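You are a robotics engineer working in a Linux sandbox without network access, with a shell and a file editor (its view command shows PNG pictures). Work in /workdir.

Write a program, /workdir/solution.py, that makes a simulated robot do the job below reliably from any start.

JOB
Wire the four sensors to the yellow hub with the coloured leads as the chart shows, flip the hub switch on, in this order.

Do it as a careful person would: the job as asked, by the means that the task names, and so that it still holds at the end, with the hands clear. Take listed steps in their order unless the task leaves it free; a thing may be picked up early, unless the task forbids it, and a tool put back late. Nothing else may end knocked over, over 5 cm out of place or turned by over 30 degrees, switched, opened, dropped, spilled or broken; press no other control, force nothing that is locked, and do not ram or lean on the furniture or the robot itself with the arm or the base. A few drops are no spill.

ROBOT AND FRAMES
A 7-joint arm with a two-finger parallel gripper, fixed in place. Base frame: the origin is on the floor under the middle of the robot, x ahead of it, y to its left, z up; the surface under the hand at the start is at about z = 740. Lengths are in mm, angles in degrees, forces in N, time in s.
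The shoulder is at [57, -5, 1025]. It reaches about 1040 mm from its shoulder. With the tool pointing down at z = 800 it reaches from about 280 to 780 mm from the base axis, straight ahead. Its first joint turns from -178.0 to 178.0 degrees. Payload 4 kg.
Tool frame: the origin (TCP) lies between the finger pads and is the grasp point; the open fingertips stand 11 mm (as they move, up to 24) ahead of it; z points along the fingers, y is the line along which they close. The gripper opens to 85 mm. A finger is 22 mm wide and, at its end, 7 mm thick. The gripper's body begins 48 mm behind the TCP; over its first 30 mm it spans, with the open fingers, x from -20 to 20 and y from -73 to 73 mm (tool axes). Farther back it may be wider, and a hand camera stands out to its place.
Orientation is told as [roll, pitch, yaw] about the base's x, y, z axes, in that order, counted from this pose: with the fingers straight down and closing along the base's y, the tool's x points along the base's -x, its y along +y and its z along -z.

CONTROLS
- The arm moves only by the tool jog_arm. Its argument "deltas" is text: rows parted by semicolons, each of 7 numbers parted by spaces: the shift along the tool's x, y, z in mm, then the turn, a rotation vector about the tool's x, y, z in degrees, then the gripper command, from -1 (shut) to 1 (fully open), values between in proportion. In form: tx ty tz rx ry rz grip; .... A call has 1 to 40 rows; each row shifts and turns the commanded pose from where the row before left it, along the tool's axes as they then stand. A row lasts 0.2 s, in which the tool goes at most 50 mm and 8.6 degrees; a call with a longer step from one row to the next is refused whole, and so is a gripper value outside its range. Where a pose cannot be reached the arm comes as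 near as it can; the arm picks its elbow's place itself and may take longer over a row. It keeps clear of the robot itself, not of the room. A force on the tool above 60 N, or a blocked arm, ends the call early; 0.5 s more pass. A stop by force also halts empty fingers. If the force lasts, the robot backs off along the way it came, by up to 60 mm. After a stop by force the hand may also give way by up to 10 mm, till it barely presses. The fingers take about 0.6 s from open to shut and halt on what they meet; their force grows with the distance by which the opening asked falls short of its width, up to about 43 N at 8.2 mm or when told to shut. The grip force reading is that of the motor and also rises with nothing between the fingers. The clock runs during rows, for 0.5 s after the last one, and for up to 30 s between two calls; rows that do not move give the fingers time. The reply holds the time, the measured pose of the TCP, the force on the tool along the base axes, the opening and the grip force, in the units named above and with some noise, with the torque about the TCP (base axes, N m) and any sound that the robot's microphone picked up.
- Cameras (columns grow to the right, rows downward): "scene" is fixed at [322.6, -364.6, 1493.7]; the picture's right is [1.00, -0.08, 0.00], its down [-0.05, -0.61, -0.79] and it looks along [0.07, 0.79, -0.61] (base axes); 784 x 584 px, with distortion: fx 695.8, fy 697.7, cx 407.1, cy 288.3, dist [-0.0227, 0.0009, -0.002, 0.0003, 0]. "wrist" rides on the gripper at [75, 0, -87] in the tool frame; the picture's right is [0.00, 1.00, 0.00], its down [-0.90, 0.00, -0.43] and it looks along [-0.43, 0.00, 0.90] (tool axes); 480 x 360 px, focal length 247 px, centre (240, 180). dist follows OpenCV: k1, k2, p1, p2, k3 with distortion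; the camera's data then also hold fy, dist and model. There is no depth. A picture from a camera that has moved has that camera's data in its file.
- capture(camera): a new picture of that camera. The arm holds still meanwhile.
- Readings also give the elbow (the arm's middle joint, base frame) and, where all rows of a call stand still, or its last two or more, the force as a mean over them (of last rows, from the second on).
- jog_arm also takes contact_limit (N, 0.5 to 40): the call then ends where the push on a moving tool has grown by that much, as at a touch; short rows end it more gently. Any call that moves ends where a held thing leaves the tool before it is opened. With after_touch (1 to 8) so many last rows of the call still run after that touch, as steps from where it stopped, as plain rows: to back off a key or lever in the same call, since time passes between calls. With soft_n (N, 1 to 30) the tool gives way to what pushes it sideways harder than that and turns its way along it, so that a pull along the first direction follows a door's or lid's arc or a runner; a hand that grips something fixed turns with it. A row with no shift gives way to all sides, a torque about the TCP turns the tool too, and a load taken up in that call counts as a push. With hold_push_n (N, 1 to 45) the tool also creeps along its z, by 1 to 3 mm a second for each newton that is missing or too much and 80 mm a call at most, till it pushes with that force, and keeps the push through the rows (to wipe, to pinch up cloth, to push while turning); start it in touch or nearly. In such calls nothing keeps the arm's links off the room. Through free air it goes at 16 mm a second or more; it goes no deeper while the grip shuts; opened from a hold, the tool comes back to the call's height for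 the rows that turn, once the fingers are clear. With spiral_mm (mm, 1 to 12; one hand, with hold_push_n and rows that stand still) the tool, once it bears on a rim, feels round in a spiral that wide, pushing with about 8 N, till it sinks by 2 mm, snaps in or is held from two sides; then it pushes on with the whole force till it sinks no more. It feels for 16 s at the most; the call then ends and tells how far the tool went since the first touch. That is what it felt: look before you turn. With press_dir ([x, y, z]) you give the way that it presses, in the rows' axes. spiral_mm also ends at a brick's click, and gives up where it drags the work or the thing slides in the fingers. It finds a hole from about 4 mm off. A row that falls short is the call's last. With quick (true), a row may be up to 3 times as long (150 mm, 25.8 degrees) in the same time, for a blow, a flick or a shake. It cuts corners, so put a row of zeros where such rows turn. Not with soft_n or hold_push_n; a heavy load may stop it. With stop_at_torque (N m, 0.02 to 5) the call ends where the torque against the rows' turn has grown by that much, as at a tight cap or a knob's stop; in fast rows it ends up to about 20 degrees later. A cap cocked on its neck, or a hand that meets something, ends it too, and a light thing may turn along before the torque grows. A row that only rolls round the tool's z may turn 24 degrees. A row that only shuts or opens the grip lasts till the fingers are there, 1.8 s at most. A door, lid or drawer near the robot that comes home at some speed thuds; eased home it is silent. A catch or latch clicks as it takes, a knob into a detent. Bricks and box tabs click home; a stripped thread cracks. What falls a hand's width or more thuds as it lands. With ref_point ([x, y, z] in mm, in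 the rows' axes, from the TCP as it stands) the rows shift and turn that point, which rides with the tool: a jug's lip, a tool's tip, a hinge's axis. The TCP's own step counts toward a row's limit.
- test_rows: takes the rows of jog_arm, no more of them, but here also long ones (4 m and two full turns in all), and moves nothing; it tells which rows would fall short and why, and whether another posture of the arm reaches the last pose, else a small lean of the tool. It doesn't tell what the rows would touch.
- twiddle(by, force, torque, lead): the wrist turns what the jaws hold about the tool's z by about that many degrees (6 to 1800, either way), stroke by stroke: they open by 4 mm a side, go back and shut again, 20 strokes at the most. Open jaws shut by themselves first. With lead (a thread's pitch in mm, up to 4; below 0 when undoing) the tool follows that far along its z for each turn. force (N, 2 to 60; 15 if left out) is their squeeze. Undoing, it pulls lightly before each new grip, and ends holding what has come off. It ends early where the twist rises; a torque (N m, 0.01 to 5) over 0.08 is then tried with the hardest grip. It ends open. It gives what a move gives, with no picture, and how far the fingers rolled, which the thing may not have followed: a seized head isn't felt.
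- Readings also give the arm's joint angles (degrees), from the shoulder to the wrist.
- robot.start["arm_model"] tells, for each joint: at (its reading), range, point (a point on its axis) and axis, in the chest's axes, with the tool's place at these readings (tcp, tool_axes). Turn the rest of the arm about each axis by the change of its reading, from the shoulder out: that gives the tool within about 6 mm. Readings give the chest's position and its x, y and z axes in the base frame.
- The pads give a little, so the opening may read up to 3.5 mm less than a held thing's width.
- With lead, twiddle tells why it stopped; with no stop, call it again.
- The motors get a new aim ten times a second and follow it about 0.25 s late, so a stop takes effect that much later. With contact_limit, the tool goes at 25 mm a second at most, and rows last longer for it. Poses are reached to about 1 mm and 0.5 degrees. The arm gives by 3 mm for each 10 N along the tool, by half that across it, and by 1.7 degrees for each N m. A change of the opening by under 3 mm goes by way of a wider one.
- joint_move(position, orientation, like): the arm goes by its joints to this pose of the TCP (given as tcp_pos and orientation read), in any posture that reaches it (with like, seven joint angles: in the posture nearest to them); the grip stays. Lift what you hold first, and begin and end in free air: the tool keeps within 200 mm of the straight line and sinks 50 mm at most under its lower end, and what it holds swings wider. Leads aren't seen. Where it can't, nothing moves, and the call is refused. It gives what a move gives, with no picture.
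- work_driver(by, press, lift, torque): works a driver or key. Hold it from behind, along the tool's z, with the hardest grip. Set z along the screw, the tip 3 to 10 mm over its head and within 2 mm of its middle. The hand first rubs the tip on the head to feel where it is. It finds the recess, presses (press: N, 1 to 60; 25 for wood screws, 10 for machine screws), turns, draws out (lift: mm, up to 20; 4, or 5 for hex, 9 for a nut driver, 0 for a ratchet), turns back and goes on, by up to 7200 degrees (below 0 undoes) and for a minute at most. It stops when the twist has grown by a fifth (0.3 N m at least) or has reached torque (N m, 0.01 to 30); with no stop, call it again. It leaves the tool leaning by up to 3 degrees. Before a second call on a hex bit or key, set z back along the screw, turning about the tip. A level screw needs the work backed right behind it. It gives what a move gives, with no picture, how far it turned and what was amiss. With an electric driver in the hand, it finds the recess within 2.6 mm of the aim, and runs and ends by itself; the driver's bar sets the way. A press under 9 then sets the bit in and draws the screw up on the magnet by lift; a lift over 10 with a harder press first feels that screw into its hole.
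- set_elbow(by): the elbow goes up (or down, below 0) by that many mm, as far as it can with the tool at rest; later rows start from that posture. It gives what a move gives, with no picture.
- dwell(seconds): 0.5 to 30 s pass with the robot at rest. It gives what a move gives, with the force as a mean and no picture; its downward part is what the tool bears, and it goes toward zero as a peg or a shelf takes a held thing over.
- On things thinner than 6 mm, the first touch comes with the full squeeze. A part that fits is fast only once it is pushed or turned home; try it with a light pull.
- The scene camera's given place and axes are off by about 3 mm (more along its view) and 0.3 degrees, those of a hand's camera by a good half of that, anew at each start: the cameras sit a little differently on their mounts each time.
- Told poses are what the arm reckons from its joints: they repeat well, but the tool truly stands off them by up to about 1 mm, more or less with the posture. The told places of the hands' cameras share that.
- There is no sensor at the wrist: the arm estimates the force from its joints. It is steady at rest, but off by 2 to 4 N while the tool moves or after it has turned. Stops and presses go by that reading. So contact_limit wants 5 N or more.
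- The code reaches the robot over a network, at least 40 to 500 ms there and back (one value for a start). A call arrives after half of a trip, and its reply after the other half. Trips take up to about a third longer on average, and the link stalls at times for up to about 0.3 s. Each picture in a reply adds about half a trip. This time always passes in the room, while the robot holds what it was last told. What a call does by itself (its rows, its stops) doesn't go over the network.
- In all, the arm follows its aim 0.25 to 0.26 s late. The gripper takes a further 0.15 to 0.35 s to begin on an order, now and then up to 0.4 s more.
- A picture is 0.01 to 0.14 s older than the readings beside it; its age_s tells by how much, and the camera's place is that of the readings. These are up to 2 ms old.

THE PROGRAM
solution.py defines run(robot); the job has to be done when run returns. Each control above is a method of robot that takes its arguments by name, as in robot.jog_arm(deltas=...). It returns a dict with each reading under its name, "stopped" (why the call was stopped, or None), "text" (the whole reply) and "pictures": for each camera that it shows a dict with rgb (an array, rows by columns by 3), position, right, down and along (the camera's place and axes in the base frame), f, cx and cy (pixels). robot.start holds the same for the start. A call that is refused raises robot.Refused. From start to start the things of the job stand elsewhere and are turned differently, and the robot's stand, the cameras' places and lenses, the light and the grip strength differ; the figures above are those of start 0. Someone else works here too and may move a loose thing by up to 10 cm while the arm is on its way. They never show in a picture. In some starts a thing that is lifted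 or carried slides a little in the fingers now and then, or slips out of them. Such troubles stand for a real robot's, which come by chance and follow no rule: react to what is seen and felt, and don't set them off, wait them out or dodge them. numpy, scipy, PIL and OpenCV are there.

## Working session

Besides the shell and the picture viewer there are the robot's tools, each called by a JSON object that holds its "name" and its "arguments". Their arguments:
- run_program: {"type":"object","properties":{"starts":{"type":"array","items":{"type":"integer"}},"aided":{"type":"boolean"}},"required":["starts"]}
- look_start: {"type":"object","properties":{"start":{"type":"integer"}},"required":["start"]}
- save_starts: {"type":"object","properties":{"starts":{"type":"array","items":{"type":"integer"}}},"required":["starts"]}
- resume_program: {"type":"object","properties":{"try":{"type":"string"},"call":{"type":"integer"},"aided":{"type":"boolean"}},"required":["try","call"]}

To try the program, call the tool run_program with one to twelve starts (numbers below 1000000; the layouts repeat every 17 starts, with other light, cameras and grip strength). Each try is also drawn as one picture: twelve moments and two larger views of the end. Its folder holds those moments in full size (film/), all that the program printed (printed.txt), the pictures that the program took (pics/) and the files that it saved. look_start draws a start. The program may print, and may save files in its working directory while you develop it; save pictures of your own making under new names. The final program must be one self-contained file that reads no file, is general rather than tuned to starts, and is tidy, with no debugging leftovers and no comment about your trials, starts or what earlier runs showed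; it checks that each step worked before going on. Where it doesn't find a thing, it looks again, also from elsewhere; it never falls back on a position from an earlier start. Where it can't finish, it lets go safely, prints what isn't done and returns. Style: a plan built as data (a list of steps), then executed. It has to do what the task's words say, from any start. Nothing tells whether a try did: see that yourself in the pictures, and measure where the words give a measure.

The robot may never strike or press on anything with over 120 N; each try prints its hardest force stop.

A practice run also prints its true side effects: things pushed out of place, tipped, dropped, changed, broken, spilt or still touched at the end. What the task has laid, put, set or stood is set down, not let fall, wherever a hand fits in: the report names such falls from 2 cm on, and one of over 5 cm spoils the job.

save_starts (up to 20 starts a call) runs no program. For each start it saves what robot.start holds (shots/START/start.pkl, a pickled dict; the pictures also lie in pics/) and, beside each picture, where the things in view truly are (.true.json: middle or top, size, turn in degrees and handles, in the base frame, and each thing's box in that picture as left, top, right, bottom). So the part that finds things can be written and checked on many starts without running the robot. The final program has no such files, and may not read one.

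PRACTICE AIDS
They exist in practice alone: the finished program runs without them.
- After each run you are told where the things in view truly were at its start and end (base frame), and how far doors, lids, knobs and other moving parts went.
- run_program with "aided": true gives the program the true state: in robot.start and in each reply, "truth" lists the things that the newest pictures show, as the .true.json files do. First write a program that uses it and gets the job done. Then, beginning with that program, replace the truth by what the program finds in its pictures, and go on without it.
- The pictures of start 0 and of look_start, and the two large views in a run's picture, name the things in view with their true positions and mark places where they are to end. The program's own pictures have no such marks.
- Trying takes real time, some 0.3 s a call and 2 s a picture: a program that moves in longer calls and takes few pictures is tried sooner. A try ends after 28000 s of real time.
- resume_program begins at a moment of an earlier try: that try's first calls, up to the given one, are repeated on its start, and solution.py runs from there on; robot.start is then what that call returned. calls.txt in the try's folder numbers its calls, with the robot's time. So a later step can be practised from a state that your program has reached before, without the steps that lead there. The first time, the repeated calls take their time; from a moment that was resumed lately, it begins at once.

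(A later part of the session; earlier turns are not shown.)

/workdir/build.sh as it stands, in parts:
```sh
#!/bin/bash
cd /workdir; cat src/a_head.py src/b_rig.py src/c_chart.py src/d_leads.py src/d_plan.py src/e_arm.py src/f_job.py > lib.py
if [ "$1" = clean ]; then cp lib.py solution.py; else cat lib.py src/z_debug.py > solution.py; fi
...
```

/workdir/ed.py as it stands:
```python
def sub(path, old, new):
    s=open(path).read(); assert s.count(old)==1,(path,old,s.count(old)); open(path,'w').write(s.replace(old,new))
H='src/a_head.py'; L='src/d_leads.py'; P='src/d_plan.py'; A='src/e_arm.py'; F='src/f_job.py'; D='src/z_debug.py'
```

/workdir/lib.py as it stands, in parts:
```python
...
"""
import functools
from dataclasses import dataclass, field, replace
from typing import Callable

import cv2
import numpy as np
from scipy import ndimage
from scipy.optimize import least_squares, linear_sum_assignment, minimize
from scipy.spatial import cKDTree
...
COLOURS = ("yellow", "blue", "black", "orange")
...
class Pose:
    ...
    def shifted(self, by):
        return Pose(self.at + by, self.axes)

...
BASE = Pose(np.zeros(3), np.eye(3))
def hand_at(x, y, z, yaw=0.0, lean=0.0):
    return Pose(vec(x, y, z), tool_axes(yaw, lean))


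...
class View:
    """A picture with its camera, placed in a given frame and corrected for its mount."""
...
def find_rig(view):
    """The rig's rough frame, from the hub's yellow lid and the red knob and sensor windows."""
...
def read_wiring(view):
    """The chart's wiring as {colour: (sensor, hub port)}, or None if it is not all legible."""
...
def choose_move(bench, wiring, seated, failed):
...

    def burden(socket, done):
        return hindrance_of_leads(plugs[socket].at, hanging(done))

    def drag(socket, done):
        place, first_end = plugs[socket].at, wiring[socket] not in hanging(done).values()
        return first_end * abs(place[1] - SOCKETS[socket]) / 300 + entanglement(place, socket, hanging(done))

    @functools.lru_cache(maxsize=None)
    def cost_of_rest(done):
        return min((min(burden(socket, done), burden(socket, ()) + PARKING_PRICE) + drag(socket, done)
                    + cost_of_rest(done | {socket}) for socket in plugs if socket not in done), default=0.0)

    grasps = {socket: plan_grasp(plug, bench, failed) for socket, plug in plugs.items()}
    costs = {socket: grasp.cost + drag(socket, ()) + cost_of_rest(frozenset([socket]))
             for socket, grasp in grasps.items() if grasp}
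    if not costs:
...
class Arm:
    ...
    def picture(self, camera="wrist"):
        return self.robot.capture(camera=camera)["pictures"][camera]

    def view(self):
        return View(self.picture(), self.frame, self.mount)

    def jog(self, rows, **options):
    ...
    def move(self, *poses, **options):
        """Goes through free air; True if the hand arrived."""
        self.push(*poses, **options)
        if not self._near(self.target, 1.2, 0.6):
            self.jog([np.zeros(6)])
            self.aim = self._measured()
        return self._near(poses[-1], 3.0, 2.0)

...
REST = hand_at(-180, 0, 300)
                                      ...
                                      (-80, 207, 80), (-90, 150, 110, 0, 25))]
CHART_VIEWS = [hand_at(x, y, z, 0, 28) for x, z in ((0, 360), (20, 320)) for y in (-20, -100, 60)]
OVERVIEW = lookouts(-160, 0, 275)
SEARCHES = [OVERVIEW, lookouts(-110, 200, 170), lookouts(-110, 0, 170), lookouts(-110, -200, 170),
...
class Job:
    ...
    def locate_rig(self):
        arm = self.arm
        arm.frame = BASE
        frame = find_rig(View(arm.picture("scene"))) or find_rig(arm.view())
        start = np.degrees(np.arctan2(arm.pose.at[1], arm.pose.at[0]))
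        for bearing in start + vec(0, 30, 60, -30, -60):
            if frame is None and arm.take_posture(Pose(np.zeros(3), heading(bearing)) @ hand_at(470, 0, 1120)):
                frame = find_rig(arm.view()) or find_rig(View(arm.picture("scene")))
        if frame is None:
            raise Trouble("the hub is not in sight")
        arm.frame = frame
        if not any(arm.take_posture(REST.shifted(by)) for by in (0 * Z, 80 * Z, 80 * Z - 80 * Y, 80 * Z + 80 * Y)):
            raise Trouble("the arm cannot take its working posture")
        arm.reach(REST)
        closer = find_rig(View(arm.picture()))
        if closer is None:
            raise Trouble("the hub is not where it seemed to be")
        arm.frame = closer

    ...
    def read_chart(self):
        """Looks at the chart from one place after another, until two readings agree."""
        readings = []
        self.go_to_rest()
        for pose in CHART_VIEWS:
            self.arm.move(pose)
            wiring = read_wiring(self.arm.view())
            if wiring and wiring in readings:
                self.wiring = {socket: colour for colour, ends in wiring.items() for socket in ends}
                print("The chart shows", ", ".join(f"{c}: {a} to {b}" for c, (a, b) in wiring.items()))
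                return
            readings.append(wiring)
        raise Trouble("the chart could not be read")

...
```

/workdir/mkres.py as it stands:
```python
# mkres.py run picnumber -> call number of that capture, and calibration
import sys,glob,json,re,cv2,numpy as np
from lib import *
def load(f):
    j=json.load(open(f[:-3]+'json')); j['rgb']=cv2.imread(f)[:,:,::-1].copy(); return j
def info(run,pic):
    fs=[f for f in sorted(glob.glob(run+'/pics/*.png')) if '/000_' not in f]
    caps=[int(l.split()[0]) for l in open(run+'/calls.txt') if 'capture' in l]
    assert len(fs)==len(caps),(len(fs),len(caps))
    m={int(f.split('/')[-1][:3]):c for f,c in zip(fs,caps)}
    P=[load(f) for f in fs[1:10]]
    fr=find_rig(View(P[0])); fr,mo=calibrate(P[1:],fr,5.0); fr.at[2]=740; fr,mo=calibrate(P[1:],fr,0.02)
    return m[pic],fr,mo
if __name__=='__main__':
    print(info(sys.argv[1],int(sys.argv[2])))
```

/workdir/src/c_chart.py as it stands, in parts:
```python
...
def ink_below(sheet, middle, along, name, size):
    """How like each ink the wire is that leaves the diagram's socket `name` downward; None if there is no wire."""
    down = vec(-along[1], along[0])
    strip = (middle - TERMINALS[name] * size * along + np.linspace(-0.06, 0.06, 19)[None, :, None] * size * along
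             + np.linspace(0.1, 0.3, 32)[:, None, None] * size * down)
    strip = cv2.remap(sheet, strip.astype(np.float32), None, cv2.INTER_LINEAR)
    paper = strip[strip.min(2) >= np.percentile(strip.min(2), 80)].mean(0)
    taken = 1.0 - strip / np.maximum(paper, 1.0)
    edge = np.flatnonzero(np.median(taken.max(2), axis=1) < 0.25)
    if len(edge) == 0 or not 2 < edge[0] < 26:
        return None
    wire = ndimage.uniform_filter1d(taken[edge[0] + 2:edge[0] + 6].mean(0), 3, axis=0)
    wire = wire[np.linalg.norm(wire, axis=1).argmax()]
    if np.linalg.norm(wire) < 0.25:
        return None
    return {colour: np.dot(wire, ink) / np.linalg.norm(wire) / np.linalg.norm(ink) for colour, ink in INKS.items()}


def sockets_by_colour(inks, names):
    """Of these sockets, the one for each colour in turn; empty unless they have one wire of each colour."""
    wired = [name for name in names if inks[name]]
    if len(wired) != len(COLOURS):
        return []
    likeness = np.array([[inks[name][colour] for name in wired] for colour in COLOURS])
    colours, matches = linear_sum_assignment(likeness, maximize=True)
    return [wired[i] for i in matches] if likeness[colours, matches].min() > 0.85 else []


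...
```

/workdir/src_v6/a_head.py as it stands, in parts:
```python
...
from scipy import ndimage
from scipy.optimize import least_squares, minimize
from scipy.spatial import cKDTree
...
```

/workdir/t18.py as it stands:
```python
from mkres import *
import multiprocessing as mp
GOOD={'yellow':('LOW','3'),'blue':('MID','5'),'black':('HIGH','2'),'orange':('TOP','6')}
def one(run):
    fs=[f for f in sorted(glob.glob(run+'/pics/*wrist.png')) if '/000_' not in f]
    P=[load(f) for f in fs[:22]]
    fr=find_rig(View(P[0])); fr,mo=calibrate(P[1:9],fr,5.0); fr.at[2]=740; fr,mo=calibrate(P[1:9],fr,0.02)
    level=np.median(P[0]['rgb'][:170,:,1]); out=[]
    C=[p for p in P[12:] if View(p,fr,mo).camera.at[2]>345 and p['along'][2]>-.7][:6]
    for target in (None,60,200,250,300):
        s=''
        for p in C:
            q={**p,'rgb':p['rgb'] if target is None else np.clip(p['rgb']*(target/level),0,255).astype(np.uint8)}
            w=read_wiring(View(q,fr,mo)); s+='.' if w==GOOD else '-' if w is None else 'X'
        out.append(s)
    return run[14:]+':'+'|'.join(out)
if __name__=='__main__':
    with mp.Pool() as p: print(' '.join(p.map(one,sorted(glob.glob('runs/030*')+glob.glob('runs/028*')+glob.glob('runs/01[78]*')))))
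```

```bash
cd /workdir && sed -i "s/^for k,i,t in .*/for k,i,t in (('1008',0,250),('577001',0,250),('425002',0,250),('595008',0,250),('680007',0,300),('1005',0,250)):/" t19.py && python3 t19.py
```

```text
LOW None 187 MID None HIGH bla1.00 TOP yel0.98 1 None 2 bla1.00 3 yel0.98 4 None 5 blu0.99 6 None 1008
LOW yel0.98 189 MID None HIGH bla0.99 TOP yel0.99 1 None 2 bla0.99 3 None 4 None 5 None 6 yel0.99 577001
LOW None 181 MID blu0.99 HIGH bla1.00 TOP yel0.98 1 None 2 bla1.00 3 None 4 None 5 blu1.00 6 ora0.97 425002
LOW None 185 MID blu0.97 HIGH bla1.00 TOP yel0.99 1 None 2 bla1.00 3 None 4 None 5 None 6 yel0.99 595008
LOW None 183 MID blu0.95 HIGH bla1.00 TOP None 1 None 2 bla1.00 3 None 4 None 5 None 6 None 680007
LOW None 182 MID blu1.00 HIGH bla1.00 TOP ora0.99 1 None 2 bla1.00 3 yel0.98 4 None 5 blu1.00 6 ora0.99 1005
```

View /workdir/v/a.png

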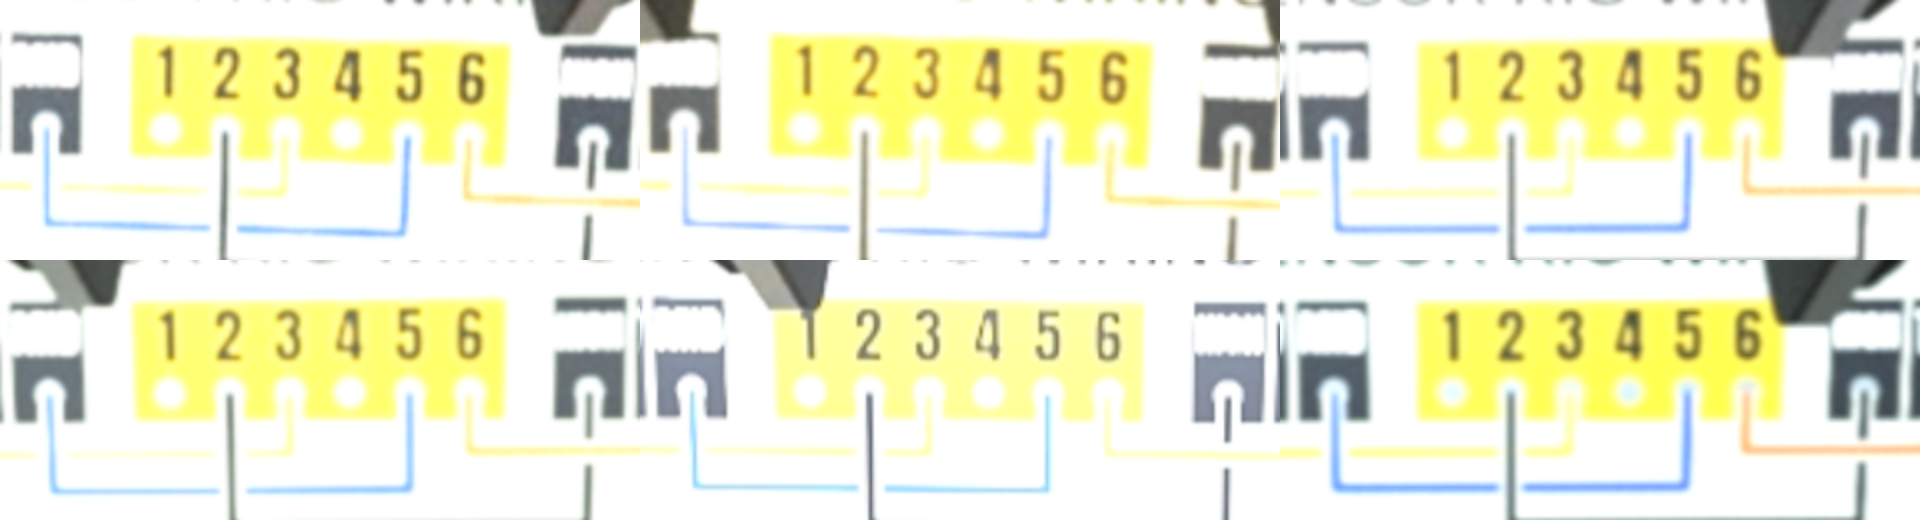

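```bash
cd /workdir && python3 - <<'E'
from ed import *
C='src/c_chart.py'
sub(C,'np.median(taken.max(2), axis=1) < 0.25','taken[:, [0, -1]].max((1, 2)) < 0.22')
E
./build.sh; python3 t18.py
```

```text
1003:..|..|..|..|.. 1004:..|..|..|..|.. 1005:...|...|...|...|--- 1006:..|..|..|..|.. 1007:...|...|...|...|... 1008:..|..|..|-.|-- 1009:..|..|..|..|.. 1010:..|..|..|..|.. 1011:..|..|..|..|.. 1012:..|..|..|..|X- 1013:..|..|..|..|.. 1014:..|..|..|..|.. 1015:..|..|..|..|-- 1016:..|..|..|..|.. 1017:..|..|..|..|.. 1018:..|..|..|..|.. 1019:..|..|..|..|-- 130777:..|..|..|..|.. 262144:...|...|...|...|.-- 405913:..|..|..|..|-. 48211:..|..|..|..|.. 577001:..|..|..|-.|-- 731055:..|..|..|..|.X 999331:..|..|..|..|X- 75:..|..|..|..|.. 76:..|..|..|..|.. 77:..|..|..|..|-. 78:..|..|..|..|-. 79:..|..|..|..|.. 80:..|..|..|..|.- 81:..|..|..|..|.. 82:..|..|..|..|.. 83:..|..|..|..|.. 84:..|..|..|..|.. 86:..|..|..|..|-- 89:..|..|..|..|.. 170001:.-|.-|..|..|.. 204000:..|..|..|..|-- 340014:..|..|..|..|-. 34005:..|..|..|..|-- 425002:.....|.....|.....|----.|----- 510004:..|..|..|..|-. 595008:..|..|..|-.|-- 680007:......|......|......|......|XX.... 68010:..|..|..|..|-. 765009:..|..|..|..|.. 850016:...|...|...|...|-.. 935011:..|..|..|..|..
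```

```bash
cd /workdir && python3 - <<'E'
import pickle,cv2,numpy as np
D=pickle.load(open('charts.pkl','rb'))
ims=[cv2.resize(D[k][1][i]['rgb'][:,:,::-1],None,fx=1.6,fy=1.6,interpolation=cv2.INTER_CUBIC) for k,i in (('680007',3),('170001',1))]
cv2.imwrite('v/a.png',np.hstack(ims))
E
python3 - <<'E'
import pickle,glob,numpy as np
L=[]
for f in glob.glob('/workdir/shots/*/start.pkl'):
    s=pickle.load(open(f,'rb')); w=s['pictures']['wrist']['rgb']
    L.append((float((w.min(2)>=250).mean()),float(np.median(w[:170,:,1])),f.split('/')[-2]))
L.sort(reverse=True); print(len(L),[(round(a,2),b,c) for a,b,c in L[:8]]); L.sort(key=lambda t:-t[1]); print([(b,c) for a,b,c in L[:12]])
E
```

```text
137 [(0.01, 197.0, '2075'), (0.0, 164.0, '2081'), (0.0, 173.0, '2013'), (0.0, 170.0, '2099'), (0.0, 156.0, '2053'), (0.0, 154.0, '2054'), (0.0, 172.0, '2096'), (0.0, 161.0, '2024')]
[(197.0, '2075'), (184.0, '2037'), (175.0, '2062'), (173.0, '2013'), (172.0, '2096'), (172.0, '2047'), (170.0, '2099'), (166.0, '33'), (164.0, '2081'), (161.0, '2024'), (161.0, '2029'), (156.0, '2053')]
```

View /workdir/v/a.png

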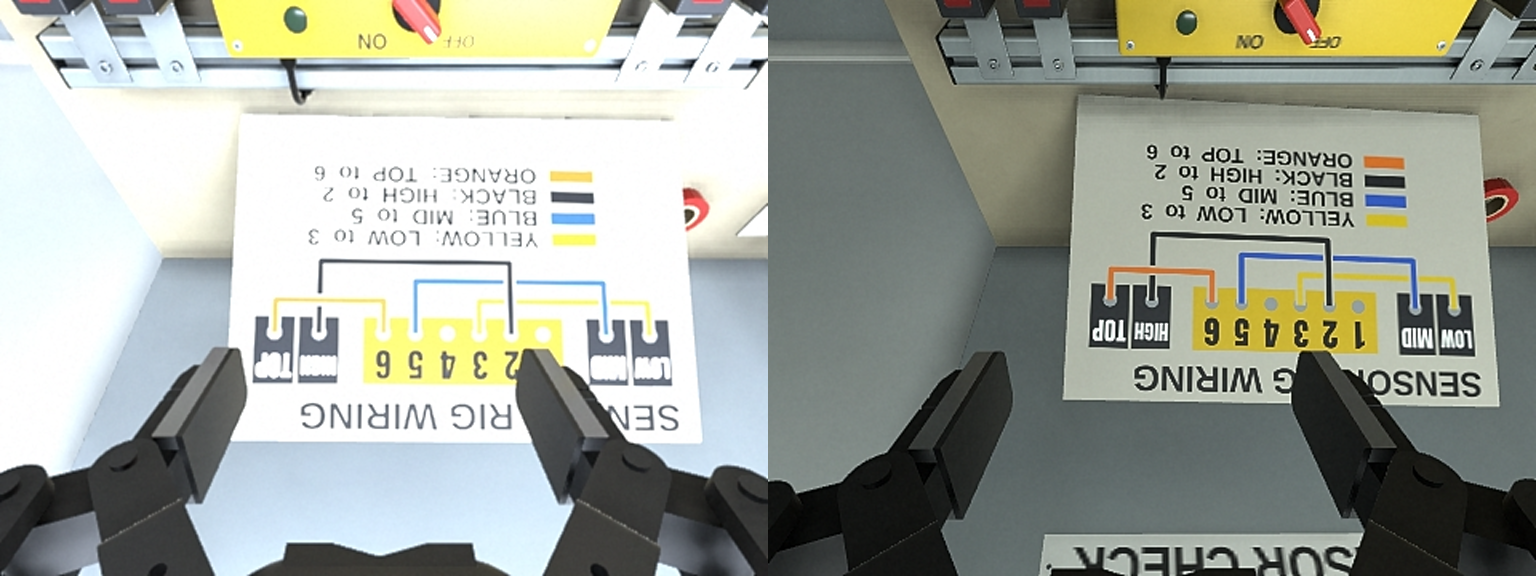

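```bash
cd /workdir && cat > t21.py <<'E'
from mkres import *
import pickle,multiprocessing as mp,collections
GOOD={'yellow':('LOW','3'),'blue':('MID','5'),'black':('HIGH','2'),'orange':('TOP','6')}
def one(f):
    s=pickle.load(open(f,'rb')); p=s['pictures']['scene']
    fr=find_rig(View(p))
    if fr is None: return int(f.split('/')[-2]),'?'
    w=read_wiring(View(p,fr))
    return int(f.split('/')[-2]),'.' if w==GOOD else '-' if w is None else 'X'
with mp.Pool() as p: R=p.map(one,sorted(glob.glob('shots/*/start.pkl')))
d=collections.defaultdict(str)
for n,r in R: d[n%17]+=r
print(dict(sorted(d.items())))
E
python3 t21.py
```

```text
{0: '-........', 1: '.-.......', 2: '.........', 3: '..-...-.', 4: '........', 5: '.......-', 6: '-.......', 7: '...-....', 8: '........', 9: '.......', 10: '-...-..', 11: '........', 12: '........', 13: '..-.....', 14: '..-.....', 15: '-..-....', 16: '....-.-.'}
```

```bash
cd /workdir && python3 - <<'E'
from ed import *
C='src/c_chart.py'
sub(C,'''    """Of these sockets, the one for each colour in turn; empty unless they have one wire of each colour."""''','''    """Of these sockets, the one for each colour in turn; None unless they clearly have one wire of each colour."""''')
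sub(C,'''        return []
    likeness = np.array([[inks[name][colour] for name in wired] for colour in COLOURS])
    colours, matches = linear_sum_assignment(likeness, maximize=True)
    return [wired[i] for i in matches] if likeness[colours, matches].min() > 0.85 else []
''','''        return None
    fits = {order: [inks[name][colour] for name, colour in zip(order, COLOURS)] for order in permutations(wired)}
    *_, second, best = sorted(fits, key=lambda order: sum(fits[order]))
    return best if min(fits[best]) > 0.85 and sum(fits[best]) > sum(fits[second]) + 0.012 else None
''')
sub(H,'least_squares, linear_sum_assignment, minimize','least_squares, minimize')
sub(H,'import functools\nfrom dataclasses import dataclass, field, replace\n','from dataclasses import dataclass, field, replace\nfrom functools import lru_cache\nfrom itertools import permutations\n')
sub(P,'@functools.lru_cache','@lru_cache')
sub(A,'''    def view(self):
        return View(self.picture(), self.frame, self.mount)
''','''    def view(self, camera="wrist"):
        return View(self.picture(camera), self.frame, self.mount if camera == "wrist" else BASE)
''')
sub(F,'''CHART_VIEWS = [hand_at(x, y, z, 0, 28) for x, z in ((0, 360), (20, 320)) for y in (-20, -100, 60)]
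''','''CHART_VIEWS = [(REST, "scene"),
               *((hand_at(x, y, z, 0, 28), "wrist") for x, z in ((0, 360), (20, 320)) for y in (-20, -100, 60)),
               *((REST.shifted(y * Y), "scene") for y in (-120, 120))]
''')
sub(F,'''        for pose in CHART_VIEWS:
            self.arm.move(pose)
            wiring = read_wiring(self.arm.view())
''','''        for pose, camera in CHART_VIEWS:
            self.arm.move(pose)
            wiring = read_wiring(self.arm.view(camera))
''')
sub(F,'frame = find_rig(View(arm.picture("scene"))) or find_rig(arm.view())','frame = find_rig(arm.view("scene")) or find_rig(arm.view())')
sub(F,'find_rig(arm.view()) or find_rig(View(arm.picture("scene")))','find_rig(arm.view()) or find_rig(arm.view("scene"))')
E
./build.sh; python3 t18.py; python3 t21.py; cat src/z_debug.py | head -90
```

```text
1003:..|..|..|..|-- 1004:..|..|..|..|.. 1005:...|...|...|...|--- 1006:..|..|..|..|.- 1007:...|...|...|...|... 1008:..|..|..|-.|-- 1009:..|..|..|..|.. 1010:..|..|..|..|-- 1011:..|..|..|..|-- 1012:..|..|..|.-|-- 1013:..|..|..|..|.- 1014:..|..|..|..|.- 1015:..|..|..|..|-- 1016:..|..|..|..|-- 1017:..|..|..|..|-. 1018:..|..|..|..|.. 1019:..|..|..|..|-- 130777:..|..|..|..|.. 262144:...|...|...|...|--- 405913:..|..|..|..|-- 48211:..|..|..|..|.- 577001:..|..|..|--|-- 731055:..|..|..|..|-- 999331:..|..|..|..|-- 75:..|..|..|..|.- 76:..|..|..|..|.- 77:..|..|..|..|-- 78:..|..|..|..|-. 79:..|..|..|..|.. 80:..|..|..|..|-- 81:..|..|..|..|.- 82:..|..|..|..|.- 83:..|..|..|..|-- 84:..|..|..|..|.. 86:..|..|..|..|-- 89:..|..|..|..|-. 170001:.-|.-|..|..|.. 204000:..|..|..|..|-- 340014:..|..|..|..|-- 34005:..|..|..|..|-- 425002:.....|.....|.....|----.|----- 510004:..|..|..|..|-- 595008:..|..|..|-.|-- 680007:......|......|......|......|------ 68010:..|..|..|..|--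 765009:..|..|..|..|-- 850016:...|...|...|...|-.. 935011:..|..|..|..|.-
{0: '-........', 1: '.-.......', 2: '.........', 3: '..-...-.', 4: '........', 5: '.......-', 6: '-.......', 7: '...-....', 8: '........', 9: '.......', 10: '-...-..', 11: '........', 12: '........', 13: '..-.....', 14: '..-.....', 15: '-..-....', 16: '....-.-.'}


# ======== development wrapper
import pickle, time as _time, functools
_LOG=open('log.txt','w'); _REC=[]; _S={'n':0,'truth':None}
np.set_printoptions(suppress=True,precision=1,linewidth=220)
def _log(*a): print(*a,file=_LOG,flush=True)
def _yaw(R): return float(np.degrees(np.arctan2(R[1,0],R[0,0])))
def _pl(p): return f'{p.colour[:3]}{p.at} y{p.yaw:.0f} p{p.pitch:.0f} q{p.quality:.2f}'
class _Robot:
    def __init__(s,r): s.r=r; s.start=r.start; s.Refused=r.Refused
    def __getattr__(s,k):
        def call(**kw):
            r=getattr(s.r,k)(**kw); _S['n']+=1
            if 'truth' in r and k=='capture': _S['truth']=r['truth']
            if k=='capture': _S['pic']=r['pictures'][kw['camera']]
            return r
        return call
def _truth(arm,colour):
    return ' '.join(f"T{arm.frame.inward(t['centre'])} y{wrap(t['yaw']+90-_yaw(arm.frame.axes)):.0f} t{t.get('tilt')}" for t in (_S['truth'] or []) if t['name']==colour+' plug')
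def _wrap(owner,name,after):
    get=(lambda:globals()[name]) if owner is None else (lambda:getattr(owner,name))
    try: f=get()
    except (KeyError,AttributeError): return
    @functools.wraps(f)
    def g(*a,**k):
        r=f(*a,**k); after(r,*a,**k); return r
    if owner is None: globals()[name]=g
    else: setattr(owner,name,g)
def _before(owner,name,fn):
    f=getattr(owner,name,None)
    if f is None: return
    def g(*a,**k):
        fn(*a,**k)
        try: return f(*a,**k)
        except Trouble as e:
            name!='take' and _log('!! TROUBLE in',name,e); raise
    setattr(owner,name,g)
Arm.force=property(lambda s:vec(*s.reply['contact_force'])@s.frame.axes)
def _jog(r,arm,rows,**o):
    l=arm.reply
    if arm.pose.at[2]<120 or l['stopped'] or l.get('heard'):
        _log(f"    jog#{_S['n']} t{l['t']} {arm.pose.at} r{Rotation.from_matrix(arm.pose.axes@TOOL_DOWN).as_euler('xyz',degrees=True)} F{arm.force} Mz{l['moment'][2]} w{l['width']} q{np.array(next(v for k,v in l.items() if 'joint' in k)).round().astype(int)}",list(o),l.get('heard') or '',(l['stopped'] or '')[:150])
_wrap(Arm,'jog',_jog)
def _lv(r,job):
    r.n=_S['n']; a=job.arm
    ok,png=cv2.imencode('.png',_S['pic']['rgb'])
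    _REC.append(dict(kind='view',n=r.n,pic={**_S['pic'],'rgb':png},frame=(a.frame.at,a.frame.axes),mount=(a.mount.at,a.mount.axes),hand=(a.pose.at,a.pose.axes),width=a.width,truth=_S['truth']))
    if a.width<20: _log(f'  view#{r.n} in hand',_truth(a,_S.get('colour','')))
_wrap(Job,'lead_view',_lv)
class _O: pass
def _sj(r,*a):
    _S['job'].arm.width<20 and _lv(_O(),_S['job']); _log('  shift',r)
    if abs(r)>2.6: _log('NOTE shift',r)
_wrap(None,'collar_shift',_sj)
_before(Job,'scan',lambda j,*a:_S.update(job=j))
_before(Job,'check_wiring',lambda j:_log('CHECK'))
_before(Job,'find_move',lambda j:None)
_wrap(None,'shows_seated',lambda r,v,s,c:r or _log('NOTE unseen',s))
def _scan(b,job,poses,*a,**k):
    _REC.append(dict(kind='scan',ns=[v.n for v in b.views],seated=dict(job.seated)))
    _log(f'scan#{b.views[0].n}',' | '.join(_pl(p) for p in b.plugs))
_wrap(Job,'scan',_scan)
_wrap(None,'calibrate',lambda r,*a:_log('calib',r[0].at,round(_yaw(r[0].axes),2),r[1].at))
_wrap(None,'parking_place',lambda r,*a,**k:_log('  park at',r.at,round(_yaw(r.axes))))
_wrap(None,'knob_angle',lambda r,*a:_log('knob',r))
_wrap(Job,'feel_table',lambda r,*a:_log('table',round(r,2)))
def _tk(job,g,*a):
    plug=g.plug
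    _S['colour']=plug.colour
    _log('  take',_pl(plug),'open',g.opening,'back',g.back,'side',g.sidestep,'cost %.1f'%g.cost,g.hand.at,'lean %.0f'%np.degrees(np.arcsin(-g.hand.axes[2,0])),_truth(job.arm,plug.colour))
_before(Job,'take',_tk)
_before(Job,'switch_on',lambda j:_log('SWITCH'))
_before(Job,'handle_plug',lambda job,b,p,s,a:_log(f"HANDLE#{_S['n']}",_pl(p.plug),'->',None if a else s))
_wrap(None,'flight_path',lambda r,h,s,g,z,l:z<=120 and _log(f'  fly{z:.0f} lean {l:.0f}'))
_wrap(Arm,'move',lambda r,a,*p,**o:o.get('contact_limit')==7 and not r and _log('NOTE flightstop',a.pose.at.round(),a.force.round()))
_before(Arm,'take_posture',lambda a,p:_log('POSTURE from',a.joints))
_wrap(Arm,'take_posture',lambda r,a,p:_log('  posture',r,a.joints))
_before(Job,'look_into_sockets',lambda j:(_S.update(job=j),_log('LOOK')))
_before(Job,'insert',lambda job,h,s,*a:_log('  insert',s,'held',h.at))
_wrap(Job,'insert',lambda r,job,h,s,*a:_log('  inserted',r,(job.arm.pose@h).at-vec(SEATED_X,SOCKETS[s],SOCKET_Z)))
_run=run
def run(robot):
    try: _run(_Robot(robot))
    finally:
        pickle.dump(_REC,open('rec.pkl','wb')); _LOG.close()
```

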